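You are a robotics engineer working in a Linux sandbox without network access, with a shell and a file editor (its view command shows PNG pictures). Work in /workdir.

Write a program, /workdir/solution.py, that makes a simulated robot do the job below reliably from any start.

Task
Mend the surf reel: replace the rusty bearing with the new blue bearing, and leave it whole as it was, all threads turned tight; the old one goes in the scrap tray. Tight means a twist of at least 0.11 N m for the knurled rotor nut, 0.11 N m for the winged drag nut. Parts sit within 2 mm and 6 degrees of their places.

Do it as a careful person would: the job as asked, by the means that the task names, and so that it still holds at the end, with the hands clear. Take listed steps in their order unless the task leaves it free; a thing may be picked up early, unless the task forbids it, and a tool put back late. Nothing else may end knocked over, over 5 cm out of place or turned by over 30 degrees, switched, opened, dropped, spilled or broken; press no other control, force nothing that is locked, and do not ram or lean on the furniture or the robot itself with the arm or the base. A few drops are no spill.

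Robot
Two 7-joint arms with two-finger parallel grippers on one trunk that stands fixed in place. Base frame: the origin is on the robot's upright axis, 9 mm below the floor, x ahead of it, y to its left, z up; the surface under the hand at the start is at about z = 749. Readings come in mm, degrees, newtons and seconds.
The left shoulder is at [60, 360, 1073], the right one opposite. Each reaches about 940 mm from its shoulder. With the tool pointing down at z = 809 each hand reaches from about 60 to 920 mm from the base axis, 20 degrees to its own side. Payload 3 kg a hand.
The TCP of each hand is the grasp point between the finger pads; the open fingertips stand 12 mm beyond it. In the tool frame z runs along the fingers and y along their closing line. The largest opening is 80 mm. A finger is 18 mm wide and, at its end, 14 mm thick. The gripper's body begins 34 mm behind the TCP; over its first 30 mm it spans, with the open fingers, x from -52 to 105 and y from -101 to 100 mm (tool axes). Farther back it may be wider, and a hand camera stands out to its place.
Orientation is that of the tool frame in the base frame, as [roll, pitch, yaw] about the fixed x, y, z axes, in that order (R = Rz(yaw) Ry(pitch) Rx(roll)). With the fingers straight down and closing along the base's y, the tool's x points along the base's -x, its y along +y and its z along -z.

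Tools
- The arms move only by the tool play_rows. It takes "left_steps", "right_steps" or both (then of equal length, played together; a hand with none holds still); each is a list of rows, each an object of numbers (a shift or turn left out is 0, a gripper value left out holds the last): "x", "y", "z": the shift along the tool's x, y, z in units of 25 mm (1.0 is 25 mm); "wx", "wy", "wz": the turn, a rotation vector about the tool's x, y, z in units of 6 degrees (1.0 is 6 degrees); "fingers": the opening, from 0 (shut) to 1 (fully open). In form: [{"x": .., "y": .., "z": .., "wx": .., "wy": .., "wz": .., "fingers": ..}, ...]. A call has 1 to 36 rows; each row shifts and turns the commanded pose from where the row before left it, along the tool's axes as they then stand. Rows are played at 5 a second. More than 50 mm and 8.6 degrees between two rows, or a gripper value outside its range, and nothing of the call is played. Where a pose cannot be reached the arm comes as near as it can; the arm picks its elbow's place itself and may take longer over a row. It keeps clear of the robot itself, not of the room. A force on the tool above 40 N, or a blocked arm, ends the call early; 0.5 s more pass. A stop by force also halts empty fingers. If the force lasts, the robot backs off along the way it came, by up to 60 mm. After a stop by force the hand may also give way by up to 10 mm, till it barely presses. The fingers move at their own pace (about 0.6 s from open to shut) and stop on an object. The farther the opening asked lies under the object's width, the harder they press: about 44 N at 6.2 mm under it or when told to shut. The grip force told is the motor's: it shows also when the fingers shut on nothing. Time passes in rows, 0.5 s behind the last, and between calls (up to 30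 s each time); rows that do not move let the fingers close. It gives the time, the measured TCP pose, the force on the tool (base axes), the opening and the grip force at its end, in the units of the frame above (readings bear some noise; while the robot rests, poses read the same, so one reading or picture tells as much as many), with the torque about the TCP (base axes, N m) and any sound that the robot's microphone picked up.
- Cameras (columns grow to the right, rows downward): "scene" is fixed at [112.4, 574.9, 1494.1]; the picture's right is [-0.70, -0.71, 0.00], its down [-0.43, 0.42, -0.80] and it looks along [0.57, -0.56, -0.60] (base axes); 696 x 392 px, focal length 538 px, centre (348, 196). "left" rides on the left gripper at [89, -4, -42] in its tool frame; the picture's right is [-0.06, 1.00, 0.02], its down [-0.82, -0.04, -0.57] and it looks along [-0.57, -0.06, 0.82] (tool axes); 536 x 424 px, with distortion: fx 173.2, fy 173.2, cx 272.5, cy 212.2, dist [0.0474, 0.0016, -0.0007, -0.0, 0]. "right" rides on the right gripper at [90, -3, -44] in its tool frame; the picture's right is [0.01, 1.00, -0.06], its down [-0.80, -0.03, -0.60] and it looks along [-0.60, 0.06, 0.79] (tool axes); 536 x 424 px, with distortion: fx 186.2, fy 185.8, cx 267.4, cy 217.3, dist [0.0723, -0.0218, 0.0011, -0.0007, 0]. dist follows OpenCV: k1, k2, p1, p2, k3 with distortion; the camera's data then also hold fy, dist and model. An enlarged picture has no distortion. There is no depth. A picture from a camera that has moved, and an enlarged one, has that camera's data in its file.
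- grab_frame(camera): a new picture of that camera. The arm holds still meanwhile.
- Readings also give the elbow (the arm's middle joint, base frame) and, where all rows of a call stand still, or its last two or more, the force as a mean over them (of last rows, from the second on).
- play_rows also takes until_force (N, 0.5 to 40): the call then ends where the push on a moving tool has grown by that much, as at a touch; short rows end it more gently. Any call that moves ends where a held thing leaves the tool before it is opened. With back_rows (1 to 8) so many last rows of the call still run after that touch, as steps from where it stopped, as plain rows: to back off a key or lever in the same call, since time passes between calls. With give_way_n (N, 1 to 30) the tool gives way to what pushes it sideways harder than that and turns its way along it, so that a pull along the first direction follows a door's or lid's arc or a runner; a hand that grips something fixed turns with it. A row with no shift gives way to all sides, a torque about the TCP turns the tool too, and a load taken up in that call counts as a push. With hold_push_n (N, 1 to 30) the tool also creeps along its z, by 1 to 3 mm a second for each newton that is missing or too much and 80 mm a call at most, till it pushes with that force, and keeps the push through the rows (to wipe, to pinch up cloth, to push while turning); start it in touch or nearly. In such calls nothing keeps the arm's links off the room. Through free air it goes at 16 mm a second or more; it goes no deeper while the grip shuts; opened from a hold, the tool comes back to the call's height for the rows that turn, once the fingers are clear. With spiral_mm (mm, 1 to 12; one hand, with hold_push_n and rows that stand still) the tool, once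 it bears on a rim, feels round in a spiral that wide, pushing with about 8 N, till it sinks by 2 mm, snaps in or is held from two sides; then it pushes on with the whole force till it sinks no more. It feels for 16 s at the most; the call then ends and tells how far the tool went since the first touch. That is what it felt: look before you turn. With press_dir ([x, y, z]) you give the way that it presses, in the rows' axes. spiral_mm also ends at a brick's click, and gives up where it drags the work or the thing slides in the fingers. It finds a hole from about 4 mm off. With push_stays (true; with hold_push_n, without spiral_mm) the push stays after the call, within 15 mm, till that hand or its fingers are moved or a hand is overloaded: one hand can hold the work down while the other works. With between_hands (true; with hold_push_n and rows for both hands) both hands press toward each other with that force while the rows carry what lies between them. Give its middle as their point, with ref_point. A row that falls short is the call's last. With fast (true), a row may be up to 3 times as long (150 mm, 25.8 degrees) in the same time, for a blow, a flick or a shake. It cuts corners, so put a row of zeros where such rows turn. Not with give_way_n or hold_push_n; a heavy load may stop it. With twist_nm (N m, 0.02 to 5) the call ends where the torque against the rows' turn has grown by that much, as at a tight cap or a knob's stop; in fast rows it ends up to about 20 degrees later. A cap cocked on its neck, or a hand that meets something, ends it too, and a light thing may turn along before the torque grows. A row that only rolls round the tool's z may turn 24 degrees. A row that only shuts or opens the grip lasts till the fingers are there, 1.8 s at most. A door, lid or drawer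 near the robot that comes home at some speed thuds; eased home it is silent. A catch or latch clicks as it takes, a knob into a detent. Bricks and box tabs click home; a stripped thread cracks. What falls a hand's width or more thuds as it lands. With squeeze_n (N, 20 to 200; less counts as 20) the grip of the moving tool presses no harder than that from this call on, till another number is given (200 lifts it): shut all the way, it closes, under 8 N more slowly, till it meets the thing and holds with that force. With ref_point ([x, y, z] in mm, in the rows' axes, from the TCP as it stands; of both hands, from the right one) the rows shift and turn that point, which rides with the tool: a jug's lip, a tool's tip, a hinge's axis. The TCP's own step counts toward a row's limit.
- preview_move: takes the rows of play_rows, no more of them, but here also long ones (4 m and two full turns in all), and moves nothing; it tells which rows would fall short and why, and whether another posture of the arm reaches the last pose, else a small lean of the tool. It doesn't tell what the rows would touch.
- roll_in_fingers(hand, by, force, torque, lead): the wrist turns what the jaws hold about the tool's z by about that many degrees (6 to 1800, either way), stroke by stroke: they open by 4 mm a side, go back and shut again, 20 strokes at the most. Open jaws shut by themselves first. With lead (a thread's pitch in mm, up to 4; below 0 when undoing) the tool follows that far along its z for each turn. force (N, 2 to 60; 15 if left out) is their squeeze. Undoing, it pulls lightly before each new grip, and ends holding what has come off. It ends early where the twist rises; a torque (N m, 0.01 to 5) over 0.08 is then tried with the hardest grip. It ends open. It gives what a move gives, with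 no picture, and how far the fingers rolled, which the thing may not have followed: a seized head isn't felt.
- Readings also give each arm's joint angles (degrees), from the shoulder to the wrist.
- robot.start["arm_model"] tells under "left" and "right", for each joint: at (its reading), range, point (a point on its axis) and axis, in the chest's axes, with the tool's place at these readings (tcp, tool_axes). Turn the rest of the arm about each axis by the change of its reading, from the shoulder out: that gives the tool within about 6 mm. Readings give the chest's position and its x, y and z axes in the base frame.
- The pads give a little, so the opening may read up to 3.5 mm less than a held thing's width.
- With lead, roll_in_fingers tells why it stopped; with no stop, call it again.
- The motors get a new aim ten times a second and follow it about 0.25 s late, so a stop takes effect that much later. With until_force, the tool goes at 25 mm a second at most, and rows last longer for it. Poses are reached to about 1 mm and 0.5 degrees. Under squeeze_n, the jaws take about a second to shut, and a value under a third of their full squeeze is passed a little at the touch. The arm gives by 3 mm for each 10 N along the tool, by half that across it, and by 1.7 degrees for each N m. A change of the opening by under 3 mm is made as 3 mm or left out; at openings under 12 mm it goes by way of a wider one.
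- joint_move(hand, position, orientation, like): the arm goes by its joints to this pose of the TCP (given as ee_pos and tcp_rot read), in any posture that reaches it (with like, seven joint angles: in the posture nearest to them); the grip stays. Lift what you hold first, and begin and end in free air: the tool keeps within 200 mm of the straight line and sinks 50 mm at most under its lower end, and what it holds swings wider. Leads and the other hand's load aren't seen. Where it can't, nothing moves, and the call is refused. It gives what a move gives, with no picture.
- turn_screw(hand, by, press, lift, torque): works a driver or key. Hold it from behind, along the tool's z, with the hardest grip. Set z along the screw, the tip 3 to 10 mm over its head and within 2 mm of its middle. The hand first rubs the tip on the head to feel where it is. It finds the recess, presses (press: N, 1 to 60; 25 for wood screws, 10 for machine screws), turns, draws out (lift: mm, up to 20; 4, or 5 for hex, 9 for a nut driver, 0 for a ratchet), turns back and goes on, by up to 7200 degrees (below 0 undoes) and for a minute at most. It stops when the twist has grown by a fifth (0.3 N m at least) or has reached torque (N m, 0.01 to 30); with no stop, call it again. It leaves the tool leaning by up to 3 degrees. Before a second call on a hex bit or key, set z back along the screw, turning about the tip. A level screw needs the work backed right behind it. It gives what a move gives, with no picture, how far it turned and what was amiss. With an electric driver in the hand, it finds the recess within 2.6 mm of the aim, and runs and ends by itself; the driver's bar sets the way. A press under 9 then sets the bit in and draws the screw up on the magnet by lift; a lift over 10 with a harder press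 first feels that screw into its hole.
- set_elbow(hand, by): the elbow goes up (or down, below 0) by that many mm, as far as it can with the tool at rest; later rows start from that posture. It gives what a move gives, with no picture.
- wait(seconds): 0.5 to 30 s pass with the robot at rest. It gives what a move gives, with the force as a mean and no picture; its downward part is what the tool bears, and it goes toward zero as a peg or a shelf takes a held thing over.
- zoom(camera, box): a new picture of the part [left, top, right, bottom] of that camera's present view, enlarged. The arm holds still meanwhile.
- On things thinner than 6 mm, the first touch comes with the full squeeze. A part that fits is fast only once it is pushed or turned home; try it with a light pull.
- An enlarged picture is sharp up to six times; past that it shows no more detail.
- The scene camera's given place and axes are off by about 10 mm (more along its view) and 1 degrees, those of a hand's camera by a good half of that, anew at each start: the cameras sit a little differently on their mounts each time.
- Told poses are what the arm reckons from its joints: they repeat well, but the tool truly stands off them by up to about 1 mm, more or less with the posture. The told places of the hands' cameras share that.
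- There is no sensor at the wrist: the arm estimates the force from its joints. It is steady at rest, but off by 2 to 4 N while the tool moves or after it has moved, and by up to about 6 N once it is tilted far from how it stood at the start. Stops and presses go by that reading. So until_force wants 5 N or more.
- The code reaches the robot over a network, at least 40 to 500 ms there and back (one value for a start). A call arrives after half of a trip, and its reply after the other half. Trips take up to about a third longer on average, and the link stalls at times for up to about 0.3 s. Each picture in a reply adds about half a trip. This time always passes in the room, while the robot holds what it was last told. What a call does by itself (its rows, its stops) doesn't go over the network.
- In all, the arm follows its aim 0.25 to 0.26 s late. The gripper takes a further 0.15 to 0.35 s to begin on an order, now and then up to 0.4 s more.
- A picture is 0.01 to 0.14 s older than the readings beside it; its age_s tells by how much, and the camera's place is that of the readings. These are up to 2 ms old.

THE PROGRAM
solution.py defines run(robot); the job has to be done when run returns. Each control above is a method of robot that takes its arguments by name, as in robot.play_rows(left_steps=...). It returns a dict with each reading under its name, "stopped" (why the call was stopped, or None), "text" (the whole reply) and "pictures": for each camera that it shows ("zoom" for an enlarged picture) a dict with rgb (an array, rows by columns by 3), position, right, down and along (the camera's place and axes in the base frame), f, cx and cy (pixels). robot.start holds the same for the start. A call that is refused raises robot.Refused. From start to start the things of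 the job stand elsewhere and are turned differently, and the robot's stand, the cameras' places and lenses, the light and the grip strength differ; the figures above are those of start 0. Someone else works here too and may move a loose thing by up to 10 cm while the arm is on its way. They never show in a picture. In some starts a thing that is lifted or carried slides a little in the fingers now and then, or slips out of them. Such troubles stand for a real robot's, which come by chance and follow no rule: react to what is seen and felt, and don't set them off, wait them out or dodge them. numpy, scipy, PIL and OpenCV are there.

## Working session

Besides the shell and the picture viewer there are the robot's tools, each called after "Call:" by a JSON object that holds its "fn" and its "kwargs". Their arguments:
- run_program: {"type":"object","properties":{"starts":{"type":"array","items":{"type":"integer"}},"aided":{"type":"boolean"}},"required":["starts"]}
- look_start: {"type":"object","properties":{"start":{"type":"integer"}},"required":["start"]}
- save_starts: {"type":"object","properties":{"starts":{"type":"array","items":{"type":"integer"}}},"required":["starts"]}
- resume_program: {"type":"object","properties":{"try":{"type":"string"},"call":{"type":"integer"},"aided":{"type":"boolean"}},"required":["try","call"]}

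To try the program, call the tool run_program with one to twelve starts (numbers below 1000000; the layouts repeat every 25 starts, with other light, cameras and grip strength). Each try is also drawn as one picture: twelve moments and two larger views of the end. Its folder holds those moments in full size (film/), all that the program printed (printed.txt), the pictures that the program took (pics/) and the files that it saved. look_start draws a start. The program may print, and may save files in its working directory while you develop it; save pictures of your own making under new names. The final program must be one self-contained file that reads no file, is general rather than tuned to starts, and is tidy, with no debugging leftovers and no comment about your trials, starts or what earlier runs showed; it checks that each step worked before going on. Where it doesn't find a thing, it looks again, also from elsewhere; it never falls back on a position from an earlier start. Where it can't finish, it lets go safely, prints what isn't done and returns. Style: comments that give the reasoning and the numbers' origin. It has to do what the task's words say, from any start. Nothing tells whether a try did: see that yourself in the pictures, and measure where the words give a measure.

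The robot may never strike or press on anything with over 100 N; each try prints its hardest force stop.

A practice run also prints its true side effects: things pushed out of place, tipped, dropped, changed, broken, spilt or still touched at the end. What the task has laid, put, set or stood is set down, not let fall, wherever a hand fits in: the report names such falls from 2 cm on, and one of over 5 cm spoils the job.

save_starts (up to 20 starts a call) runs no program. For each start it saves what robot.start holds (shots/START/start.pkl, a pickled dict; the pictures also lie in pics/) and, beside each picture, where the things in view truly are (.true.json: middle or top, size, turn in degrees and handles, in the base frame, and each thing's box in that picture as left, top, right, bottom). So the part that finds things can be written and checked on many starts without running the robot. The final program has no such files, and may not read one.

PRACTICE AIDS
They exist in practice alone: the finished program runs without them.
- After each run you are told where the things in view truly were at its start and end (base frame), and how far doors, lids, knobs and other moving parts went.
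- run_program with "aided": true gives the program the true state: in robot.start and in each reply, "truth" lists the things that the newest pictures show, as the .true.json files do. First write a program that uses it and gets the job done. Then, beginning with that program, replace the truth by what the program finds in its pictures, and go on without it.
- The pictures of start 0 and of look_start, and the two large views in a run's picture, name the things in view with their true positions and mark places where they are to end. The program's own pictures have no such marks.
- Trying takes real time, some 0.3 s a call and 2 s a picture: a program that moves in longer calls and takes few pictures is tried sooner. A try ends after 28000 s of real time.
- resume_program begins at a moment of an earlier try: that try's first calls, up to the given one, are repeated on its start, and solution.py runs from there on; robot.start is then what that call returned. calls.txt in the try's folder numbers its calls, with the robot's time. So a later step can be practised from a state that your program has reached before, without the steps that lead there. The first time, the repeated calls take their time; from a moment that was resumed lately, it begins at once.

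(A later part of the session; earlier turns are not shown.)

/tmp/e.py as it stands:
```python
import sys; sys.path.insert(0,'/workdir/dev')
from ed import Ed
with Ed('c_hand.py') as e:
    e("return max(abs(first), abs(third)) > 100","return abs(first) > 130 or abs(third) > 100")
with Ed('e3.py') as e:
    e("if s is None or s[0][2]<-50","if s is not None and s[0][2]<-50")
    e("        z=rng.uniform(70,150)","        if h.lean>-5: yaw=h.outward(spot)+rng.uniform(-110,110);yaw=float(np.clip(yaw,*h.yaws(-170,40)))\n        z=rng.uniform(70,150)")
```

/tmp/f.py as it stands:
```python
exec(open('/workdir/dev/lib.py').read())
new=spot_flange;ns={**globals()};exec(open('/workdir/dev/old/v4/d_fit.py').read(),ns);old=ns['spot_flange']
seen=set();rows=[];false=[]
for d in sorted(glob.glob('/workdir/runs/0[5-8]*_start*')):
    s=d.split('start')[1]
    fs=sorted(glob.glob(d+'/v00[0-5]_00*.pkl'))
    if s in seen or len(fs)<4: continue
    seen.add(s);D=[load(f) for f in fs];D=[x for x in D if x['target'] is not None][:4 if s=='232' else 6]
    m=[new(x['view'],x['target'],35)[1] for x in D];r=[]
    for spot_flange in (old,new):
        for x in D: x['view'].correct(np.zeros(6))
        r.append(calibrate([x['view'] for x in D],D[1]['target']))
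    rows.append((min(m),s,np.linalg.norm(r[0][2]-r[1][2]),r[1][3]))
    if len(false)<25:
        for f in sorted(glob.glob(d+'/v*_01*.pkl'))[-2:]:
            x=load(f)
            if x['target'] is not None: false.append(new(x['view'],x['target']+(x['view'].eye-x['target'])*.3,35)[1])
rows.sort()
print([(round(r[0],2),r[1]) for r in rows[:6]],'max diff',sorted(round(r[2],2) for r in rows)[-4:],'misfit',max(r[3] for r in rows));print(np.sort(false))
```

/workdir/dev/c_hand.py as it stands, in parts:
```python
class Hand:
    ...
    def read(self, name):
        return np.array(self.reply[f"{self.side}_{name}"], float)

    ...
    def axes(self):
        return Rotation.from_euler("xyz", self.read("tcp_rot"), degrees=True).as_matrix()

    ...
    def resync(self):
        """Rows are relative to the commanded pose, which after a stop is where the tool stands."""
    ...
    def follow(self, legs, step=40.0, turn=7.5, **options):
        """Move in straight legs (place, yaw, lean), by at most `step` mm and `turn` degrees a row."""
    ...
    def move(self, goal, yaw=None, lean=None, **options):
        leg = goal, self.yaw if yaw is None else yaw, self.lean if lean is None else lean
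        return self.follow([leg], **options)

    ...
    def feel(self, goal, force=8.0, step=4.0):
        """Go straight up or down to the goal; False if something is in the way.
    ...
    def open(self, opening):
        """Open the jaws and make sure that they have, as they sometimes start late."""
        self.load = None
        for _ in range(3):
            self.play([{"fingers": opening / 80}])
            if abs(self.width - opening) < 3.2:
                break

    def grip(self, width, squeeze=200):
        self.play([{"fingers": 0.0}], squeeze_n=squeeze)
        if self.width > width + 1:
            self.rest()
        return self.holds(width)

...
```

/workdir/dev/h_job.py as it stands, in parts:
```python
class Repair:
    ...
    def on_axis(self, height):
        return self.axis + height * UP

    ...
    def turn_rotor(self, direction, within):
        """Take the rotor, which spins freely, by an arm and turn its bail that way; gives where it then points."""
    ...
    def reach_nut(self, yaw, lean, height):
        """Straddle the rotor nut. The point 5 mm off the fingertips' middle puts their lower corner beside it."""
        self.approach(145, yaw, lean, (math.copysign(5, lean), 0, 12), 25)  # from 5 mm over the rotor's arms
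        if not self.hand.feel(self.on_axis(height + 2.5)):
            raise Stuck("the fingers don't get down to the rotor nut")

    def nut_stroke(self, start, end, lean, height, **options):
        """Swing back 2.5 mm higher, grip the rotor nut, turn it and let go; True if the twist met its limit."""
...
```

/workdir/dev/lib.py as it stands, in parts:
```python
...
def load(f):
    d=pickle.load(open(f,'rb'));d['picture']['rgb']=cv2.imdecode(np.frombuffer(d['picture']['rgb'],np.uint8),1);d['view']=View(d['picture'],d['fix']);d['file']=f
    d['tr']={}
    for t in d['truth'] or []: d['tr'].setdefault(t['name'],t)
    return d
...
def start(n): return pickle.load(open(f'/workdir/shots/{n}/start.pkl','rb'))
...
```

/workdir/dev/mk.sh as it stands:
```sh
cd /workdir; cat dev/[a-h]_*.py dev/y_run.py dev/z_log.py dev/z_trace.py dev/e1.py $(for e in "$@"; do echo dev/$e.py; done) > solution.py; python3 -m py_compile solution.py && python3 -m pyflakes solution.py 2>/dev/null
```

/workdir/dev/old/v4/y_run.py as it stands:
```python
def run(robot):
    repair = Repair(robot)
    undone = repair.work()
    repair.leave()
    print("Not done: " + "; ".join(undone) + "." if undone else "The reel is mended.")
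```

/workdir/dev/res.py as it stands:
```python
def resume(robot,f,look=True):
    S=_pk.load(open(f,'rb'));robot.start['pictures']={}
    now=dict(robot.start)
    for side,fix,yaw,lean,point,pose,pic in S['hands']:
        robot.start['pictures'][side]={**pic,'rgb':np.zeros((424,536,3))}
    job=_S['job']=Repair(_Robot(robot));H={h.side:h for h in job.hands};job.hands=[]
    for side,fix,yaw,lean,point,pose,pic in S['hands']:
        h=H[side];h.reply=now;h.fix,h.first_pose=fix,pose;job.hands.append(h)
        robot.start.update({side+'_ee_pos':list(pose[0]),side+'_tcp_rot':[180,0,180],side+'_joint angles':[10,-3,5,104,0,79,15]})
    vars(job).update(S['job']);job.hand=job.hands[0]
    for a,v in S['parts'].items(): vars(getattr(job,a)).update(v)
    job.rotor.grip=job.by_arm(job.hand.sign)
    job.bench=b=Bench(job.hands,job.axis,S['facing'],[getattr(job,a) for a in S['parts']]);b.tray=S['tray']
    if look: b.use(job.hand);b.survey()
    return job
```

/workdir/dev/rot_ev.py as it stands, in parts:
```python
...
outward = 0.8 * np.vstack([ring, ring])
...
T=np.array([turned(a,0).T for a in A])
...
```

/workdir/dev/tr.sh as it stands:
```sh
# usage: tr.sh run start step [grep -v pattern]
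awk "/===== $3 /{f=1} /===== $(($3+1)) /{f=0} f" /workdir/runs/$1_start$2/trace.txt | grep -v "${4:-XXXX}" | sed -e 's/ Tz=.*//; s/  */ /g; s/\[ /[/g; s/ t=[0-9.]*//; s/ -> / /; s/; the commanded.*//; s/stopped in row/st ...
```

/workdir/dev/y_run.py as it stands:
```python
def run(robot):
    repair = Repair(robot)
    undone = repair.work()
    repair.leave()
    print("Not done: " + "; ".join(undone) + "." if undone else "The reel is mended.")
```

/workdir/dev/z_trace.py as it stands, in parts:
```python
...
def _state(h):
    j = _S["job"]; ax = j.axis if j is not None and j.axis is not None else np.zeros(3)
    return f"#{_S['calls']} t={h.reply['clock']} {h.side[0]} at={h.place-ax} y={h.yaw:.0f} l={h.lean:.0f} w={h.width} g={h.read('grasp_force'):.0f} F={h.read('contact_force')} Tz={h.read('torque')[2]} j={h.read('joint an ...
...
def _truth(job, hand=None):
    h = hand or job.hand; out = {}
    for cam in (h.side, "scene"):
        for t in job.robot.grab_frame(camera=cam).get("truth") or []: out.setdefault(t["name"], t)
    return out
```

Call:
{"fn": "resume_program", "kwargs": {"try": "083_start250", "call": 208, "aided": true}}

```text
start 250: the program ran to its end; ended at 369 s after 21 calls; force stops 0; side effects: surf rotor is still touched; picture: runs/084_start250/film.png
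truly, at the start (base frame, mm): blue bearing middle [453.0, 65.0, 754.0], turned -21.0 degrees; surf reel rotor middle [607.0, 84.0, 861.0], turned -89.0 degrees; surf reel spool middle [599.0, 84.0, 881.0], turned -89.0 degrees; winged drag nut middle [599.0, 84.0, 915.0], turned -89.0 degrees; scrap tray top [666.0, -88.0, 753.0], turned -97.0 degrees; scrap tray middle [666.0, -88.0, 760.0], turned -97.0 degrees; gear cover middle [655.0, -363.0, 768.0], turned -112.0 degrees; surf reel leaflet middle [905.0, 20.0, 881.0], turned -78.0 degrees
truly, at the end (base frame, mm): blue bearing middle [453.0, 65.0, 754.0], turned -21.0 degrees; surf reel rotor middle [606.0, 88.0, 861.0], turned -61.0 degrees; clicker gear middle [419.0, 13.0, 752.0], turned 2.0 degrees; red spool shim middle [480.0, 4.0, 751.0], turned 1.0 degrees; surf reel spool middle [459.0, 214.0, 773.0], turned -89.0 degrees; knurled rotor nut middle [599.0, 84.0, 862.0], turned -89.0 degrees; winged drag nut middle [479.0, 124.0, 758.0], turned 180.0 degrees; scrap tray top [666.0, -88.0, 753.0], turned -97.0 degrees; scrap tray middle [666.0, -88.0, 760.0], turned -97.0 degrees; pawl spring middle [619.0, 333.0, 753.0], turned -167.0 degrees; fly reel spool middle [717.0, 354.0, 769.0], turned -131.0 degrees; surf reel leaflet middle [905.0, 20.0, 881.0], turned -78.0 degrees; red pawl middle [571.0, 435.0, 753.0], turned -19.0 degrees; red pawl middle [530.0, 432.0, 753.0], turned -20.0 degrees; pawl spring middle [636.0, 433.0, 753.0], turned -160.0 degrees; twin grip handle middle [429.0, -634.0, 764.0], turned -101.0 degrees
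#0 t=353.6 l at=[ 0.  0. 84.] y=1 l=-0 w=7.2 g=25 F=[-2.  -0.5 -0.1] Tz=0.17 j=[ 5. 19. 21. 27.] err=[0. 0. 0.] nud=[0. 0. 0.]
#1 t=359.4 l at=[ 1.1  0.3 83.9] y=4 l=-0 w=7.2 g=25 F=[1.7 0.7 0. ] Tz=0.06 j=[ 5. 19. 21. 29.] err=[ 1.1  0.2 -0.1] nud=[0. 0. 0.] []
#2 t=360.2 l at=[ 0.6  0.2 83.8] y=6 l=-0 w=7.2 g=24 F=[ 1.9  2.  -0.8] Tz=-0.04 j=[ 4. 20. 21. 32.] err=[ 0.7  0.2 -0.2] nud=[0. 0. 0.] []
#5 t=361.0 l at=[ 0.5  0.3 84. ] y=9 l=-0 w=7.2 g=24 F=[ 3.   0.2 -1.1] Tz=0.08 j=[ 4. 20. 20. 34.] err=[ 0.6  0.2 -0.1] nud=[0. 0. 0.] [-84.0]
#6 t=361.9 l at=[ 0.5  0.3 83.8] y=11 l=-0 w=7.2 g=25 F=[ 3.8  1.4 -2.2] Tz=0.16 j=[ 4. 20. 20. 37.] err=[ 0.6  0.2 -0.3] nud=[0. 0. 0.] []
#7 t=362.7 l at=[ 0.5  0.5 83.8] y=14 l=-0 w=7.2 g=25 F=[ 2.1  1.5 -0.5] Tz=0.13 j=[ 3. 21. 20. 40.] err=[ 0.7  0.4 -0.3] nud=[0. 0. 0.] []
#10 t=363.5 l at=[ 0.4  0.3 83.9] y=16 l=-0 w=7.2 g=24 F=[1.1 0.8 0.4] Tz=0.07 j=[ 3. 21. 20. 42.] err=[ 0.7  0.2 -0.2] nud=[0. 0. 0.] [-76.0]
#11 t=364.5 l at=[ 0.4  0.2 83.8] y=19 l=-0 w=7.2 g=24 F=[ 0.8  0.9 -0.1] Tz=0.05 j=[ 3. 22. 20. 44.] err=[ 0.7  0.1 -0.3] nud=[0. 0. 0.] []
#12 t=365.2 l at=[ 0.5  0.2 83.9] y=21 l=-0 w=7.2 g=25 F=[2.9 1.7 0.6] Tz=-0.05 j=[ 2. 22. 20. 47.] err=[ 0.8  0.1 -0.1] nud=[0. 0. 0.] []
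#15 t=366.0 l at=[ 0.1  0.3 83.7] y=24 l=-0 w=7.2 g=24 F=[ 1.7  1.6 -0.9] Tz=0.01 j=[ 2. 23. 19. 49.] err=[ 0.5  0.2 -0.4] nud=[0. 0. 0.] [-68.0]
#16 t=367.1 l at=[ 0.1  0.2 83.8] y=26 l=-0 w=7.2 g=25 F=[ 3.8  0.7 -2.3] Tz=0.07 j=[ 2. 23. 19. 52.] err=[ 0.5  0.1 -0.3] nud=[0. 0. 0.] []
#17 t=367.9 l at=[-0.1  0.3 83.5] y=29 l=-0 w=7.2 g=24 F=[ 0.4  1.9 -3. ] Tz=-0.02 j=[ 2. 24. 19. 54.] err=[ 0.3  0.2 -0.5] nud=[0. 0. 0.] []
#20 t=368.8 l at=[-0.5  0.1 83.7] y=31 l=-0 w=7.2 g=25 F=[ 1.4  0.6 -1.8] Tz=0.11 j=[ 1. 24. 19. 57.] err=[ 0.  -0.  -0.3] nud=[0. 0. 0.] [-61.0]
```

```bash
cd /workdir; cat > dev/e11.py <<'E'
def run(robot):
    job=resume(robot,'/workdir/runs/083_start250/state07.pk',False)
    h=job.hand;h.point=h.axes.T@(job.on_axis(84)-h.tcp);y=h.yaw
    print(_state(h))
    robot.wait(seconds=3)
    h.move(h.aim,y+32,turn=4);t=_truth(job)
    print(_state(h)[:140],[v['yaw'] for n,v in t.items() if n=='surf reel rotor'])
E
sh dev/mk.sh res e11
```

```text
(no output)
```

Call:
{"fn": "resume_program", "kwargs": {"try": "083_start250", "call": 208, "aided": true}}

```text
start 250: the program ran to its end; ended at 360 s after 4 calls; force stops 0; side effects: none; picture: runs/085_start250/film.png
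truly, at the start (base frame, mm): blue bearing middle [453.0, 65.0, 754.0], turned -21.0 degrees; surf reel rotor middle [607.0, 84.0, 861.0], turned -89.0 degrees; surf reel spool middle [599.0, 84.0, 881.0], turned -89.0 degrees; winged drag nut middle [599.0, 84.0, 915.0], turned -89.0 degrees; scrap tray top [666.0, -88.0, 753.0], turned -97.0 degrees; scrap tray middle [666.0, -88.0, 760.0], turned -97.0 degrees; gear cover middle [655.0, -363.0, 768.0], turned -112.0 degrees; surf reel leaflet middle [905.0, 20.0, 881.0], turned -78.0 degrees
truly, at the end (base frame, mm): blue bearing middle [453.0, 65.0, 754.0], turned -21.0 degrees; surf reel rotor middle [607.0, 85.0, 861.0], turned -87.0 degrees; clicker gear middle [419.0, 13.0, 752.0], turned 2.0 degrees; red spool shim middle [480.0, 4.0, 751.0], turned 1.0 degrees; surf reel spool middle [459.0, 214.0, 773.0], turned -89.0 degrees; knurled rotor nut middle [599.0, 84.0, 862.0], turned -89.0 degrees; winged drag nut middle [479.0, 124.0, 758.0], turned 180.0 degrees; scrap tray top [666.0, -88.0, 753.0], turned -97.0 degrees; scrap tray middle [666.0, -88.0, 760.0], turned -97.0 degrees; pawl spring middle [619.0, 333.0, 753.0], turned -167.0 degrees; fly reel spool middle [717.0, 354.0, 769.0], turned -131.0 degrees; surf reel leaflet middle [905.0, 20.0, 881.0], turned -78.0 degrees; red pawl middle [571.0, 435.0, 753.0], turned -19.0 degrees; red pawl middle [530.0, 432.0, 753.0], turned -20.0 degrees; pawl spring middle [636.0, 433.0, 753.0], turned -160.0 degrees; twin grip handle middle [429.0, -634.0, 764.0], turned -101.0 degrees
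#0 t=353.6 l at=[ 0.  0. 84.] y=1 l=-0 w=7.2 g=25 F=[-2.  -0.5 -0.1] Tz=0.17 j=[ 5. 19. 21. 27.] err=[0. 0. 0.] nud=[0. 0. 0.]
!! 360.0  stopped in row 8 (left hand): the held thing left 
#3 t=360.0 l at=[ 0.1 -0.3 84.6] y=33 l=0 w=0.0 g=24 F=[ 0.1  1.6 -0.7] Tz=-0.02 j=[ 1. 24. 19. 59.] err=[0. 0. 0.] nud=[0. 0. 0.] [-87.0]
```

```bash
cd /workdir; cat > dev/e11.py <<'E'
def run(robot):
    job=resume(robot,'/workdir/runs/083_start250/state07.pk',False)
    h=job.hand;h.point=h.axes.T@(job.on_axis(84)-h.tcp);y=h.yaw
    print(_state(h))
    for a in (2.5,5,32):
        h.move(h.aim,y+a,turn=4);t=_truth(job)
        print(_state(h)[:140],[v['yaw'] for n,v in t.items() if n=='surf reel rotor'])
E
sh dev/mk.sh res e11
```

```text
(no output)
```

Call:
{"fn": "resume_program", "kwargs": {"try": "083_start250", "call": 208, "aided": true}}

```text
start 250: the program ran to its end; ended at 359 s after 9 calls; force stops 0; side effects: surf rotor is still touched; picture: runs/086_start250/film.png
truly, at the start (base frame, mm): blue bearing middle [453.0, 65.0, 754.0], turned -21.0 degrees; surf reel rotor middle [607.0, 84.0, 861.0], turned -89.0 degrees; surf reel spool middle [599.0, 84.0, 881.0], turned -89.0 degrees; winged drag nut middle [599.0, 84.0, 915.0], turned -89.0 degrees; scrap tray top [666.0, -88.0, 753.0], turned -97.0 degrees; scrap tray middle [666.0, -88.0, 760.0], turned -97.0 degrees; gear cover middle [655.0, -363.0, 768.0], turned -112.0 degrees; surf reel leaflet middle [905.0, 20.0, 881.0], turned -78.0 degrees
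truly, at the end (base frame, mm): blue bearing middle [453.0, 65.0, 754.0], turned -21.0 degrees; surf reel rotor middle [606.0, 88.0, 861.0], turned -70.0 degrees; clicker gear middle [419.0, 13.0, 752.0], turned 2.0 degrees; red spool shim middle [480.0, 4.0, 751.0], turned 1.0 degrees; surf reel spool middle [459.0, 214.0, 773.0], turned -89.0 degrees; knurled rotor nut middle [599.0, 84.0, 862.0], turned -89.0 degrees; winged drag nut middle [479.0, 124.0, 758.0], turned 180.0 degrees; scrap tray top [666.0, -88.0, 753.0], turned -97.0 degrees; scrap tray middle [666.0, -88.0, 760.0], turned -97.0 degrees; pawl spring middle [619.0, 333.0, 753.0], turned -167.0 degrees; fly reel spool middle [717.0, 354.0, 769.0], turned -131.0 degrees; surf reel leaflet middle [905.0, 20.0, 881.0], turned -78.0 degrees; red pawl middle [571.0, 435.0, 753.0], turned -19.0 degrees; red pawl middle [530.0, 432.0, 753.0], turned -20.0 degrees; pawl spring middle [636.0, 433.0, 753.0], turned -160.0 degrees; twin grip handle middle [429.0, -634.0, 764.0], turned -101.0 degrees
#0 t=353.6 l at=[ 0.  0. 84.] y=1 l=-0 w=7.2 g=25 F=[-2.  -0.5 -0.1] Tz=0.17 j=[ 5. 19. 21. 27.] err=[0. 0. 0.] nud=[0. 0. 0.]
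#3 t=355.0 l at=[ 0.9  0.6 83.8] y=4 l=-0 w=7.2 g=24 F=[ 0.9  1.5 -2.5] Tz=0.06 j=[ 5. 19. 21. 29.] err=[ 0.9  0.5 -0.2] nud=[0. 0. 0.] [-88.0]
#6 t=356.0 l at=[ 1.7  0.6 83.9] y=6 l=-0 w=7.2 g=25 F=[ 4.2  2.3 -1.5] Tz=0.07 j=[ 4. 20. 21. 32.] err=[ 1.8  0.6 -0.1] nud=[0. 0. 0.] [-87.0]
#9 t=358.7 l at=[-0.1 -0.9 84.8] y=33 l=-0 w=6.1 g=16 F=[2.5 0.3 1.8] Tz=0.08 j=[ 1. 24. 19. 59.] err=[ 0.  -0.9  0.7] nud=[0. 0. 0.] [-70.0]
```

```bash
cd /workdir; for s in 250 251 161 232; do sh dev/tr.sh 083 $s 7 "spot\|feel\|settle" | grep -m1 -A1 "travel.* -55 25"; done
cat > dev/e11.py <<'E'
def run(robot):
    import glob
    for f in glob.glob('/workdir/runs/083_start*/state07.pk'):
        S=_pk.load(open(f,'rb'));side=S['hands'][0][0]
        p=np.array(robot.start[side+'_ee_pos'])
        if np.linalg.norm((p-S['job']['axis'])[:2])<15 and abs(p[2]-S['job']['axis'][2]-156)<6: break
    print(f)
    job=resume(robot,f,False)
    h=job.hand;h.yaw=-140*h.sign;h.resync();h.point=np.array((-5,0,12.));y=h.yaw
    lean,half,height=-60,15,112
    h.move(job.on_axis(145),y,lean);print(h.feel(job.on_axis(height+2.5)),_state(h)[:150])
    for k in range(4):
        job.nut_stroke(y-half,y+half,lean,height,turn=7.5);print(_state(h)[:150])
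    print(*_S['wr'])
E
sh dev/mk.sh res e11
```

```text
 travel -148.5 -55 25 True #232 l at=[0.3 0. 144.9] y=-148 l=-55 w=25.3 F=[-0.3 1.9 0.9]
 move -148.5 -55 True #233 l at=[0.5 -0.2 114.5] y=-148 l=-55 w=25.3 F=[1.1 -0.5 -1.1]
 travel -149.0 -55 25 True #231 l at=[-0.3 0.1 145.5] y=-149 l=-55 w=25.2 F=[-0.4 0.6 -1.6]
 move -149.0 -55 True #232 l at=[-0.4 0.2 114.2] y=-149 l=-55 w=25.2 F=[-0.2 0. -0.3]
 travel -136.5 -55 25 True #217 l at=[-0.2 0.1 144.8] y=-136 l=-55 w=25.2 F=[0.3 -0.1 -1. ]
 move -136.5 -55 True #218 l at=[-0.2 -0.2 114.6] y=-136 l=-55 w=25.2 F=[-0.3 1.4 -1.8]
 travel 141.5 -55 25 True #215 r at=[0.3 0.6 145.6] y=142 l=-55 w=25.2 F=[1.7 -1.1 -0.9]
 move True #216 r at=[-0.3 -0.9 145.2] y=142 l=-55 w=25.2 F=[1.4 -2.2 -0.8]
```

Call:
{"fn": "resume_program", "kwargs": {"try": "083_start250", "call": 232, "aided": true}}

```text
start 250: the program ran to its end; ended at 422 s after 26 calls; force stops 0; side effects: none; picture: runs/087_start250/film.png
truly, at the start (base frame, mm): blue bearing middle [453.0, 65.0, 754.0], turned -21.0 degrees; surf reel rotor middle [607.0, 84.0, 861.0], turned -89.0 degrees; surf reel spool middle [599.0, 84.0, 881.0], turned -89.0 degrees; winged drag nut middle [599.0, 84.0, 915.0], turned -89.0 degrees; scrap tray top [666.0, -88.0, 753.0], turned -97.0 degrees; scrap tray middle [666.0, -88.0, 760.0], turned -97.0 degrees; gear cover middle [655.0, -363.0, 768.0], turned -112.0 degrees; surf reel leaflet middle [905.0, 20.0, 881.0], turned -78.0 degrees
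truly, at the end (base frame, mm): blue bearing middle [453.0, 65.0, 754.0], turned -21.0 degrees; surf reel rotor middle [606.0, 90.0, 861.0], turned -49.0 degrees; clicker gear middle [419.0, 13.0, 752.0], turned 2.0 degrees; red spool shim middle [480.0, 4.0, 751.0], turned 1.0 degrees; surf reel spool middle [459.0, 214.0, 773.0], turned -89.0 degrees; knurled rotor nut middle [599.0, 84.0, 862.0], turned 30.0 degrees; winged drag nut middle [479.0, 124.0, 758.0], turned 180.0 degrees; scrap tray top [666.0, -88.0, 753.0], turned -97.0 degrees; scrap tray middle [666.0, -88.0, 760.0], turned -97.0 degrees; pawl spring middle [619.0, 333.0, 753.0], turned -167.0 degrees; surf reel leaflet middle [905.0, 20.0, 881.0], turned -78.0 degrees; fly reel spool middle [717.0, 354.0, 769.0], turned -131.0 degrees; red pawl middle [571.0, 435.0, 753.0], turned -19.0 degrees; red pawl middle [530.0, 432.0, 753.0], turned -20.0 degrees; pawl spring middle [636.0, 433.0, 753.0], turned -160.0 degrees; twin grip handle middle [429.0, -634.0, 764.0], turned -101.0 degrees
/workdir/runs/083_start250/state07.pk
True #2 t=397.4 l at=[  0.3   0.  114.5] y=-148 l=-60 w=25.3 g=0 F=[ 0.5  0.7 -0.7] Tz=0.26 j=[ -1.  40.  27. -38.] err=[ 0.3  0.1 -0. ] nud=[0. 0. 0.]
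#8 t=403.0 l at=[  0.1  -0.3 112.5] y=-133 l=-60 w=25.5 g=0 F=[-0.7  0.7 -0.8] Tz=-0.13 j=[  1.  41.  32. -40.] err=[ 0.1 -0.4  0.5] nud=[0. 0. 0.]
#14 t=409.6 l at=[  0.  -0. 112.] y=-133 l=-60 w=25.3 g=0 F=[-0.5  0.8 -1.4] Tz=-0.12 j=[  1.  41.  32. -40.] err=[ 0.1 -0.  -0. ] nud=[0. 0. 0.]
#20 t=415.7 l at=[  0.   -0.2 111.8] y=-133 l=-60 w=25.1 g=0 F=[-0.4  1.8  1.6] Tz=-0.02 j=[ -1.  42.  32. -40.] err=[ 0.  -0.2 -0.3] nud=[0. 0. 0.]
#26 t=421.8 l at=[ -0.1  -0.3 112.6] y=-133 l=-60 w=25.3 g=0 F=[ 1.5  1.3 -0.2] Tz=-0.09 j=[ -1.  42.  31. -40.] err=[-0.2 -0.3  0.6] nud=[0. 0. 0.]
.[-59] .[-30] .[0] .[30]
```

```bash
cd /workdir; python3 - <<'E'
s=open('/workdir/dev/e11.py').read()
s=s[:s.index('    lean,half')]+'''    lean,height=-55,112
    h.move(job.on_axis(145),y,lean);print(h.feel(job.on_axis(height+2.5)),_state(h)[:150])
    for a,b,lean,turn in ((-9,9,-55,6),(-9,9,-60,6),(-9,15,-60,8),(-3,15,-60,6),(-15,3,-60,6),(-15,15,-60,7.5)):
        job.nut_stroke(y+a,y+b,lean,height,turn=turn)
    print(*_S['wr'])
'''
open('/workdir/dev/e11.py','w').write(s)
E
sh dev/mk.sh res e11
```

```text
(no output)
```

Call:
{"fn": "resume_program", "kwargs": {"try": "083_start250", "call": 232, "aided": true}}

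```text
start 250: the program ran to its end; ended at 432 s after 38 calls; force stops 0; side effects: none; picture: runs/088_start250/film.png
truly, at the start (base frame, mm): blue bearing middle [453.0, 65.0, 754.0], turned -21.0 degrees; surf reel rotor middle [607.0, 84.0, 861.0], turned -89.0 degrees; surf reel spool middle [599.0, 84.0, 881.0], turned -89.0 degrees; winged drag nut middle [599.0, 84.0, 915.0], turned -89.0 degrees; scrap tray top [666.0, -88.0, 753.0], turned -97.0 degrees; scrap tray middle [666.0, -88.0, 760.0], turned -97.0 degrees; gear cover middle [655.0, -363.0, 768.0], turned -112.0 degrees; surf reel leaflet middle [905.0, 20.0, 881.0], turned -78.0 degrees
truly, at the end (base frame, mm): blue bearing middle [453.0, 65.0, 754.0], turned -21.0 degrees; surf reel rotor middle [606.0, 89.0, 861.0], turned -51.0 degrees; clicker gear middle [419.0, 13.0, 752.0], turned 2.0 degrees; red spool shim middle [480.0, 4.0, 751.0], turned 1.0 degrees; surf reel spool middle [459.0, 214.0, 773.0], turned -89.0 degrees; knurled rotor nut middle [599.0, 84.0, 862.0], turned -37.0 degrees; winged drag nut middle [479.0, 124.0, 758.0], turned 180.0 degrees; scrap tray top [666.0, -88.0, 753.0], turned -97.0 degrees; scrap tray middle [666.0, -88.0, 760.0], turned -97.0 degrees; pawl spring middle [619.0, 333.0, 753.0], turned -167.0 degrees; surf reel leaflet middle [905.0, 20.0, 881.0], turned -78.0 degrees; fly reel spool middle [717.0, 354.0, 769.0], turned -131.0 degrees; red pawl middle [571.0, 435.0, 753.0], turned -19.0 degrees; red pawl middle [530.0, 432.0, 753.0], turned -20.0 degrees; pawl spring middle [636.0, 433.0, 753.0], turned -160.0 degrees; twin grip handle middle [429.0, -634.0, 764.0], turned -101.0 degrees
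/workdir/runs/083_start250/state07.pk
True #2 t=397.4 l at=[ -0.6   0.2 114.7] y=-148 l=-55 w=25.3 g=0 F=[ 0.   0.6 -0.7] Tz=0.23 j=[ -0.  38.  26. -42.] err=[-0.6  0.3  0.2] nud=[0. 0. 0.]
.[-89] .[-89] .[-86] .[-85] .[-68] .[-37]
```

Call:
{"fn": "resume_program", "kwargs": {"try": "083_start251", "call": 231, "aided": true}}

```text
start 251: the program ran to its end; ended at 496 s after 38 calls; force stops 0; side effects: none; picture: runs/089_start251/film.png
truly, at the start (base frame, mm): blue bearing middle [498.0, 1.0, 746.0], turned 30.0 degrees; surf reel rotor middle [630.0, 60.0, 852.0], turned -93.0 degrees; surf reel spool middle [621.0, 61.0, 873.0], turned -93.0 degrees; winged drag nut middle [621.0, 61.0, 907.0], turned 178.0 degrees; scrap tray top [599.0, -73.0, 744.0], turned -78.0 degrees; gear cover middle [644.0, -410.0, 759.0], turned -160.0 degrees; scrap tray middle [599.0, -73.0, 751.0], turned -78.0 degrees; gear bridge middle [485.0, -416.0, 777.0], turned -69.0 degrees; surf reel leaflet middle [874.0, -41.0, 873.0], turned -85.0 degrees
truly, at the end (base frame, mm): blue bearing middle [498.0, 1.0, 746.0], turned 30.0 degrees; surf reel rotor middle [628.0, 66.0, 852.0], turned -49.0 degrees; clicker gear middle [501.0, -60.0, 743.0], turned -4.0 degrees; red spool shim middle [462.0, 51.0, 743.0], turned 0.0 degrees; surf reel spool middle [491.0, 200.0, 765.0], turned -90.0 degrees; knurled rotor nut middle [621.0, 61.0, 853.0], turned -40.0 degrees; winged drag nut middle [503.0, 110.0, 750.0], turned 180.0 degrees; scrap tray top [599.0, -73.0, 744.0], turned -78.0 degrees; scrap tray middle [599.0, -73.0, 751.0], turned -78.0 degrees; surf reel leaflet middle [874.0, -41.0, 873.0], turned -85.0 degrees; red pawl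 middle [629.0, 322.0, 744.0], turned 52.0 degrees; pawl spring middle [669.0, 310.0, 744.0], turned 170.0 degrees; fly reel spool middle [777.0, 327.0, 760.0], turned -70.0 degrees; red pawl middle [651.0, 399.0, 744.0], turned -54.0 degrees; pawl spring middle [708.0, 417.0, 744.0], turned 145.0 degrees; brass drive gear middle [398.0, -544.0, 745.0], turned -80.0 degrees
/workdir/runs/083_start251/state07.pk
True #2 t=453.1 l at=[  0.7  -0.6 114.2] y=-149 l=-55 w=25.2 g=0 F=[-0.5  1.1 -0.8] Tz=0.18 j=[ -6.  44.  31. -44.] err=[ 0.7 -0.6 -0.2] nud=[0. 0. 0.]
.[-92] .[-91] .[-87] .[-86] .[-69] .[-40]
```

```bash
cd /workdir; for s in 232 234 252 253 254 255 256 258 260 161 250; do echo -n "$s: "; for k in 7 15 16; do sh dev/tr.sh 083 $s $k | grep "pick rotor -\?[0-9]\|travel.* -55 25" | awk '{if($1=="pick") printf "p%s ",$3; else printf "W%s ",($2<0?$2+180:$2-180)}'; echo -n "| "; done; echo; done; ls dev/*.py | xargs grep -l "free range\|wire" | head; ls /tmp/*.py | head -30
```

```text
232: p5.0 p-25.0 W-38.5 p-34.5 | p4.5 W-37.5 | p-41.0 | 
234: p0.5 p0.5 W-37 p-36.0 | p2.0 W-36.5 | p-36.0 | 
252: p-1.0 p-18.5 W-41 p-40.0 | p-36.0 p-35.0 p-35.5 p-37.5 p-37.5 p-35.5 p-36.0 | | 
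253: p-5.0 p-5.0 W31.5 p32.0 | p-7.5 W30.5 | p28.0 | 
254: p7.0 p7.0 W44 p45.0 | p7.0 p7.0 W38.5 | p35.0 | 
255: p1.0 p3.0 W28.5 p30.5 | p-1.0 W26.5 | p25.5 | 
256: p-1.5 p9.5 W22 p23.5 | p-4.5 W21.5 | p22.0 | 
258: p1.0 p1.0 W27 p29.0 | p0.5 W27 | p25.5 | 
260: p-3.5 p-3.0 W25.5 p27.0 | | | 
161: p4.0 p4.0 W43.5 p44.0 | p4.5 W42 | p40.5 | 
250: p1.0 p1.0 W31.5 p32.5 | p1.0 W31.5 | p29.5 | 
dev/e_reel.py
dev/rot_ev.py
/tmp/a.py
/tmp/b.py
/tmp/c4.py
/tmp/data.py
/tmp/e.py
/tmp/f.py
/tmp/j.py
/tmp/mk.py
/tmp/p.py
/tmp/t.py
/tmp/t2.py
/tmp/w.py
```

```bash
cd /workdir; for r in runs/068_start* runs/082_start* runs/083_start*; do echo -n "$(basename $r):$(grep 'grip 19.1 ->' $r/trace.txt | grep -o 'g=[0-9]*' | cut -c3- | sort -n | awk '{a[NR]=$1}END{print a[int(NR/2)+1]}') "; done; echo; for f in e2 e4 e6 e8; do echo "## $f"; head -40 dev/$f.py | cut -c1-200; done
```

```text
068_start150:31 068_start151:35 068_start152:41 068_start153:26 068_start154:41 068_start155:31 068_start156:32 068_start157:35 068_start158:32 068_start159:36 068_start160:29 068_start161:33 082_start211:42 082_start225:31 082_start226:42 082_start227:35 082_start228:41 082_start229:31 082_start230:33 082_start231:34 082_start232: 082_start233:44 082_start234:30 082_start235:34 083_start161:33 083_start232:34 083_start234:30 083_start250:31 083_start251:35 083_start252:30 083_start253:38 083_start254:44 083_start255:26 083_start256:31 083_start258:28 083_start260:32 
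## e2
def run(robot):
    job=_S['job']=Repair(robot);h,o=job.hands;job.axis=ax=np.array([621.62, 60.39, 740.8])
    def look():
        r=robot.grab_frame(camera=h.side)
        return [((np.array(t['centre'])-ax)[2].round(),t.get('tilt')) for t in r.get('truth') or [] if 'retainer' in t['name']]
    Z=lambda z:ax+z*UP
    for method in ('twist','gentle','slow'):
      for hold,rise in ((35.3,59),(36.3,59),(34.3,59),(35.8,59),(36.6,52)):
        h.point=np.array([0,-hold,rise]);h.move(Z(90),0,0);h.move(Z(84),0,0);h.settle(Z(84),.6);F0=h.read('contact_force')
        h.grip(job.rotor);s=f"{method} {hold} {rise} w={h.width} {h.place-ax} dF={h.read('contact_force')-F0}";p=h.place;fs=[]
        if method=='twist':
            for k in range(4):
                h.move(p+UP*3*(k+1),(15,-15,15,0)[k],turn=4);fs.append((h.place-p)[2])
        elif method=='gentle':
            for k in range(8): h.move(p+UP*1.5*(k+1));fs.append((h.place-p)[2])
        else: fs.append(h.move(p+UP*12,step=.8,until_force=15))
        ok=h.move(p+UP*40,step=4,until_force=12);print(s,np.array(fs),ok,look())
        ok=h.feel(Z(84.3),step=2)
        if h.place[2]-ax[2]>85.5: print('not down',h.place-ax)
        h.open(17)
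_I=Hand.__init__
def _init(self,robot,side):
    robot.start.setdefault('pictures',{});robot.start['pictures']=robot.start['pictures'] or {};robot.start['pictures'].setdefault(side,None);_I(self,robot,side)
Hand.__init__=_init
## e4

def run(robot):
    job=_S['job']=Repair(_Robot(robot));job.axis=np.array([700.,0,742]);job.hand=job.hands[0]
    b=job.bench=Bench(job.hands,job.axis,0,[])
    for h in job.hands: h.white=1
    job.hands[1].stand_aside()
    for h in job.hands:
        b.use(h)
        for x,y,yaw in ((0,0,0),(-240,300,0),(-240,450,-180),(60,450,0),(-20,200,90),(-60,-150,0),(-300,100,0),(0,0,-90),(-330,200,-180),(0,0,0),(-240,-100,0),(60,150,-180)):
            t=h.reply['clock'];ok=b.look_down(b.near_reel(x,y*h.sign),190,yaw*h.sign)
            print(h.side[0],x,y,yaw,ok,'%.0f s'%(h.reply['clock']-t),h.read('joint angles').round(),h.place-job.axis)
## e6
def run(robot):
    job=_S['job']=Repair(robot);h,o=job.hands;job.axis=ax=np.array(AX);job.hand=h;F=-5;job.bench=Bench(job.hands,ax,F,[])
    Z=lambda z:ax+z*UP
    h.yaw=3;h.resync();h.point=np.array([5.,0,12]);print(h.place-ax,h.yaw,h.lean)
    h.open(25)
    def look():
        r=robot.grab_frame(camera=h.side)
        return '/'.join('%.0f'%wrapped(t.get('yaw')+95) for t in r.get('truth') or [] if 'rotor nut' in t['name'])
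    def st(way,mid,sw,lean,z,turn):
        if abs(h.lean-lean)>2 or abs(h.yaw-mid)>50:
            if h.lean<30: h.follow([(Z(118.5),y,h.lean) for y in (h.yaw,F-90)])
            job.reach_nut(mid,lean,z)
        r=_ns(job,mid-way*sw,mid+way*sw,lean,z,turn=turn);return look()
    V={'deep slow':(F,8,50,112,2),'deep fast':(F,8,50,112,8),'deep long':(F,22,50,112,7.5),'deep long slow':(F,22,50,112,2),'shallow':(F-90,44,25,116,7.5),'shallow slow':(F-90,44,25,116,2),'shallow sh
    print(look(),'deep fast undo',*[st(1,*V['deep fast']) for k in range(3)])
    for name,v in V.items():
        u=[st(1,F-90,25,25,116,7.5)]
        print(name,'undo',*u,'do',*[st(-1,*v) for k in range(8 if v[1]<10 else 4)],flush=True)
_I=Hand.__init__
def _init(self,robot,side):
    robot.start.setdefault('pictures',{});robot.start['pictures']=robot.start['pictures'] or {};robot.start['pictures'].setdefault(side,None);_I(self,robot,side)
Hand.__init__=_init
AX= [652.81, 46.9, 734.2]
## e8

def run(robot):
    def prev(h,poses):
        t,A=h.tcp,h.axes;rows=[]
        for p,R in poses:
            s=A.T@(p-t);w=Rotation.from_matrix(A.T@R).as_rotvec(degrees=True);t,A=p,R
            rows.append(dict(zip(("x","y","z","wx","wy","wz"),map(float,(*s/25,*w/6)))))
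        return robot.preview_move(**{h.side+'_steps':rows})['text']
    first=[0,0]
    for side in ('left','right'):
        h=Hand(robot,side);s=h.sign
        for x,y in ((505,0),(530,3),(543,56),(515,120),(575,43),(620,60),(680,47),(720,150),(785,154),(780,20)):
            out=[]
            for lean,a,b in ((50,-22,22),(-50,-22,22),(-50,0,28),(-45,0,28)):
                o=''
                for rot in (-20,-10,0,15):
                    pt=np.array([5*np.sign(lean),0,12.]);ax=np.array([x,s*y,738.]);m=s*(rot-(180 if lean<0 else 0))
                    P=lambda z,yaw,l:(ax+z*UP-attitude(yaw,l)@pt,attitude(yaw,l))
                    c=m+s*(a+b)/2
                    t=prev(h,[P(190,c/2,0),P(190,c,0),P(190,c,lean),P(112,c,lean),P(112,m+s*a,lean),P(112,m+s*b,lean),P(112,m+s*a,lean),P(190,m+s*a,lean),P(190,m+s*a,0)])
                    bad='short' in t and 'none' not in t.lower()
                    _t(side,x,y,lean,a,b,rot,t)
                    if not first[bad]: first[bad]=1;print(t[:600])
                    o+='X' if bad else '.'
                out.append(o)
            print(side,x,y,*out,flush=True)
```

```bash
cd /workdir; python3 -c "
import pickle
for s in (255,258,250,254): print(s,pickle.load(open(f'runs/083_start{s}/state07.pk','rb'))['calls'])"
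cat >> dev/res.py <<'E'
def auto(robot,pat,look=True):
    import glob
    for f in glob.glob('/workdir/runs/'+pat+'.pk'):
        S=_pk.load(open(f,'rb'))
        l=open(f.rsplit('/',1)[0]+'/calls.txt').read().split('\n')[S['calls']-1].split()
        if abs(float(l[1])-robot.start['clock'])<.11: print(f);return resume(robot,f,look)
E
cat > dev/e11.py <<'E'
def run(robot):
    job=auto(robot,'083_start*/state07');h=job.hand;Z=job.on_axis
    def yaw():
        return [t['yaw'] for t in job.robot.grab_frame(camera=h.side).get('truth') or [] if 'rotor nut' in t['name']]
    def stroke(a,b,lean,z,sq):
        h.follow([(Z(z+2.5),h.yaw,lean)]+[(p,a,lean) for p in np.linspace(Z(z+2.5),Z(z),4)])
        h.grip(19.1,sq);w0=h.width;g=h.read('grasp_force');h.move(Z(z),b,lean);w1=h.width;h.open(25)
        return '%s(%.1f %.1f g%.0f)'%(yaw(),w0,w1,g)
    m=job.between_arms;job.reach_nut(m,25,116);print(yaw())
    for sq in (20,200):
        for n in range(3):
            print('undo',sq,*[stroke(m-25,m+25,25,116,sq) for k in range(2)])
            print('do  ',sq,*[stroke(m+44,m-44,25,116,sq) for k in range(3)],flush=True)
E
sh dev/mk.sh res e11
```

```text
255 184
258 216
250 194
254 185
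```

Call:
{"fn": "resume_program", "kwargs": {"try": "083_start255", "call": 184, "aided": true}}

```text
start 255: the program ran to its end; ended at 655 s after 162 calls; force stops 0; side effects: none; picture: runs/090_start255/film.png
truly, at the start (base frame, mm): blue bearing middle [551.0, 162.0, 747.0], turned 173.0 degrees; surf reel rotor middle [583.0, 43.0, 853.0], turned -89.0 degrees; surf reel spool middle [575.0, 43.0, 874.0], turned -89.0 degrees; winged drag nut middle [575.0, 43.0, 909.0], turned -164.0 degrees; scrap tray top [549.0, -163.0, 745.0], turned -105.0 degrees; scrap tray middle [549.0, -163.0, 752.0], turned -105.0 degrees; surf reel leaflet middle [847.0, 6.0, 874.0], turned -87.0 degrees; pawl spring middle [640.0, 362.0, 745.0], turned -171.0 degrees; red pawl middle [503.0, 299.0, 745.0], turned 25.0 degrees; fly reel spool middle [735.0, 386.0, 761.0], turned -116.0 degrees; gear cover middle [642.0, -440.0, 760.0], turned -139.0 degrees
truly, at the end (base frame, mm): blue bearing middle [551.0, 162.0, 747.0], turned 173.0 degrees; surf reel rotor middle [584.0, 43.0, 853.0], turned -90.0 degrees; clicker gear middle [455.0, 212.0, 744.0], turned 0.0 degrees; red spool shim middle [455.0, 153.0, 744.0], turned 0.0 degrees; surf reel spool middle [435.0, -7.0, 766.0], turned -90.0 degrees; knurled rotor nut middle [575.0, 43.0, 854.0], turned -89.0 degrees; winged drag nut middle [455.0, 83.0, 751.0], turned 180.0 degrees; scrap tray top [549.0, -163.0, 745.0], turned -105.0 degrees; scrap tray middle [549.0, -163.0, 752.0], turned -105.0 degrees; surf reel leaflet middle [847.0, 6.0, 874.0], turned -87.0 degrees; red pawl middle [503.0, 299.0, 745.0], turned 25.0 degrees; pawl spring middle [640.0, 362.0, 745.0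], turned -171.0 degrees; red pawl middle [478.0, 398.0, 745.0], turned -19.0 degrees; fly reel spool middle [735.0, 386.0, 761.0], turned -116.0 degrees; brass drive gear middle [471.0, -566.0, 746.0], turned -98.0 degrees; twin grip handle middle [434.0, -716.0, 756.0], turned -80.0 degrees
/workdir/runs/083_start255/state07.pk
[-89.0]
undo 20 [-89.0](19.6 19.6 g18) [-89.0](19.6 19.6 g18)
do   20 [-89.0](19.1 19.1 g18) [-89.0](19.1 19.1 g18) [-89.0](19.1 19.1 g18)
undo 20 [-89.0](19.6 19.6 g18) [-89.0](19.6 19.6 g18)
do   20 [-89.0](19.1 19.1 g18) [-89.0](18.9 19.1 g18) [-89.0](19.1 19.1 g18)
undo 20 [-89.0](19.6 19.6 g18) [-89.0](19.6 19.6 g18)
do   20 [-89.0](19.1 19.1 g18) [-89.0](19.1 19.1 g18) [-89.0](19.1 19.1 g18)
undo 200 [-77.0](19.4 19.4 g26) [-27.0](19.1 19.1 g26)
do   200 [-85.0](19.4 18.9 g26) [-89.0](19.1 19.1 g26) [-89.0](18.9 18.9 g26)
undo 200 [-77.0](19.4 19.4 g26) [-27.0](19.1 19.1 g26)
do   200 [-89.0](19.4 18.9 g26) [-89.0](18.9 18.9 g26) [-89.0](18.9 18.9 g26)
undo 200 [-77.0](19.4 19.4 g26) [-27.0](19.1 19.1 g26)
do   200 [-88.0](19.4 18.9 g26) [-89.0](18.9 19.1 g26) [-89.0](18.9 18.9 g26)
```

```bash
cd /workdir; python3 - <<'E'
s=open('/workdir/dev/e11.py').read()
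s=s[:s.index('    m=job.between')]+'''    m=job.turn_rotor(h.outward(job.axis)+60*h.sign,within=8)-180*h.sign
    job.reach_nut(m,-55,112);print(yaw())
    for sq in (20,200):
      for half in (15,9):
        for n in range(2):
            print('undo',sq,half,*[stroke(m-half,m+half,-55,112,sq) for k in range(3)])
            print('do  ',sq,half,*[stroke(m+half,m-half,-55,112,sq) for k in range(5)],flush=True)
'''
open('/workdir/dev/e11.py','w').write(s)
E
sh dev/mk.sh res e11
```

```text
(no output)
```

Call:
{"fn": "resume_program", "kwargs": {"try": "083_start255", "call": 184, "aided": true}}

```text
start 255: the program ran to its end; ended at 901 s after 373 calls; force stops 0; side effects: none; picture: runs/091_start255/film.png
truly, at the start (base frame, mm): blue bearing middle [551.0, 162.0, 747.0], turned 173.0 degrees; surf reel rotor middle [583.0, 43.0, 853.0], turned -89.0 degrees; surf reel spool middle [575.0, 43.0, 874.0], turned -89.0 degrees; winged drag nut middle [575.0, 43.0, 909.0], turned -164.0 degrees; scrap tray top [549.0, -163.0, 745.0], turned -105.0 degrees; scrap tray middle [549.0, -163.0, 752.0], turned -105.0 degrees; surf reel leaflet middle [847.0, 6.0, 874.0], turned -87.0 degrees; pawl spring middle [640.0, 362.0, 745.0], turned -171.0 degrees; red pawl middle [503.0, 299.0, 745.0], turned 25.0 degrees; fly reel spool middle [735.0, 386.0, 761.0], turned -116.0 degrees; gear cover middle [642.0, -440.0, 760.0], turned -139.0 degrees
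truly, at the end (base frame, mm): blue bearing middle [551.0, 162.0, 747.0], turned 173.0 degrees; surf reel rotor middle [582.0, 47.0, 853.0], turned -63.0 degrees; clicker gear middle [455.0, 212.0, 744.0], turned 0.0 degrees; red spool shim middle [455.0, 153.0, 744.0], turned 0.0 degrees; surf reel spool middle [435.0, -7.0, 766.0], turned -90.0 degrees; knurled rotor nut middle [575.0, 43.0, 854.0], turned -89.0 degrees; winged drag nut middle [455.0, 83.0, 751.0], turned 180.0 degrees; scrap tray top [549.0, -163.0, 745.0], turned -105.0 degrees; scrap tray middle [549.0, -163.0, 752.0], turned -105.0 degrees; surf reel leaflet middle [847.0, 6.0, 874.0], turned -87.0 degrees; red pawl middle [503.0, 299.0, 745.0], turned 25.0 degrees; pawl spring middle [640.0, 362.0, 745.0], turned -171.0 degrees; red pawl middle [478.0, 398.0, 745.0], turned -19.0 degrees; fly reel spool middle [735.0, 386.0, 761.0], turned -116.0 degrees; pawl spring middle [606.0, 429.0, 745.0], turned -162.0 degrees; brass drive gear middle [471.0, -566.0, 746.0], turned -98.0 degrees
/workdir/runs/083_start255/state07.pk
[-89.0]
undo 20 15 [-79.0](19.6 19.8 g18) [-53.0](19.4 19.6 g18) [-22.0](19.8 19.8 g17)
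do   20 15 [-53.0](19.8 19.8 g18) [-79.0](19.4 19.4 g18) [-89.0](19.6 19.6 g18) [-89.0](19.4 19.6 g18) [-89.0](19.4 19.6 g18)
undo 20 15 [-62.0](19.6 19.6 g18) [-33.0](19.6 19.6 g18) [-2.0](19.4 19.4 g18)
do   20 15 [-34.0](19.4 19.4 g17) [-64.0](19.6 19.6 g17) [-83.0](19.6 19.4 g18) [-89.0](19.6 19.6 g18) [-89.0](19.4 19.6 g18)
undo 20 9 [-89.0](19.8 19.4 g18) [-89.0](19.8 19.6 g17) [-89.0](19.6 19.6 g18)
do   20 9 [-89.0](19.6 19.8 g18) [-89.0](19.6 19.6 g18) [-89.0](19.6 19.6 g18) [-89.0](19.6 19.8 g18) [-89.0](19.6 19.8 g18)
undo 20 9 [-89.0](19.6 19.6 g18) [-89.0](19.6 19.6 g17) [-89.0](19.6 19.6 g18)
do   20 9 [-89.0](19.6 19.8 g18) [-89.0](19.6 19.8 g18) [-89.0](19.6 19.8 g18) [-89.0](19.8 19.8 g18) [-89.0](19.6 19.8 g17)
undo 200 15 [-58.0](19.4 19.4 g26) [-29.0](19.4 19.4 g26) [1.0](19.1 19.1 g26)
do   200 15 [-30.0](19.1 19.1 g26) [-62.0](19.4 19.4 g26) [-85.0](19.6 19.4 g26) [-89.0](19.4 19.6 g26) [-89.0](19.1 19.4 g26)
undo 200 15 [-60.0](19.4 19.4 g26) [-29.0](19.4 19.6 g26) [2.0](19.1 19.1 g26)
do   200 15 [-29.0](19.1 19.1 g26) [-62.0](19.6 19.4 g26) [-84.0](19.6 19.4 g27) [-89.0](19.4 19.6 g27) [-89.0](19.1 19.4 g26)
undo 200 9 [-74.0](19.4 19.6 g26) [-57.0](19.1 19.1 g26) [-40.0](19.6 19.6 g26)
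do   200 9 [-59.0](19.6 19.6 g26) [-76.0](19.1 19.1 g26) [-82.0](19.6 19.4 g26) [-89.0](19.6 19.4 g26) [-89.0](19.4 19.6 g26)
undo 200 9 [-74.0](19.6 19.6 g26) [-57.0](19.1 19.1 g26) [-39.0](19.6 19.6 g26)
do   200 9 [-57.0](19.6 19.6 g26) [-74.0](19.1 19.1 g26) [-82.0](19.6 19.4 g26) [-89.0](19.6 19.6 g26) [-89.0](19.4 19.4 g25)
```

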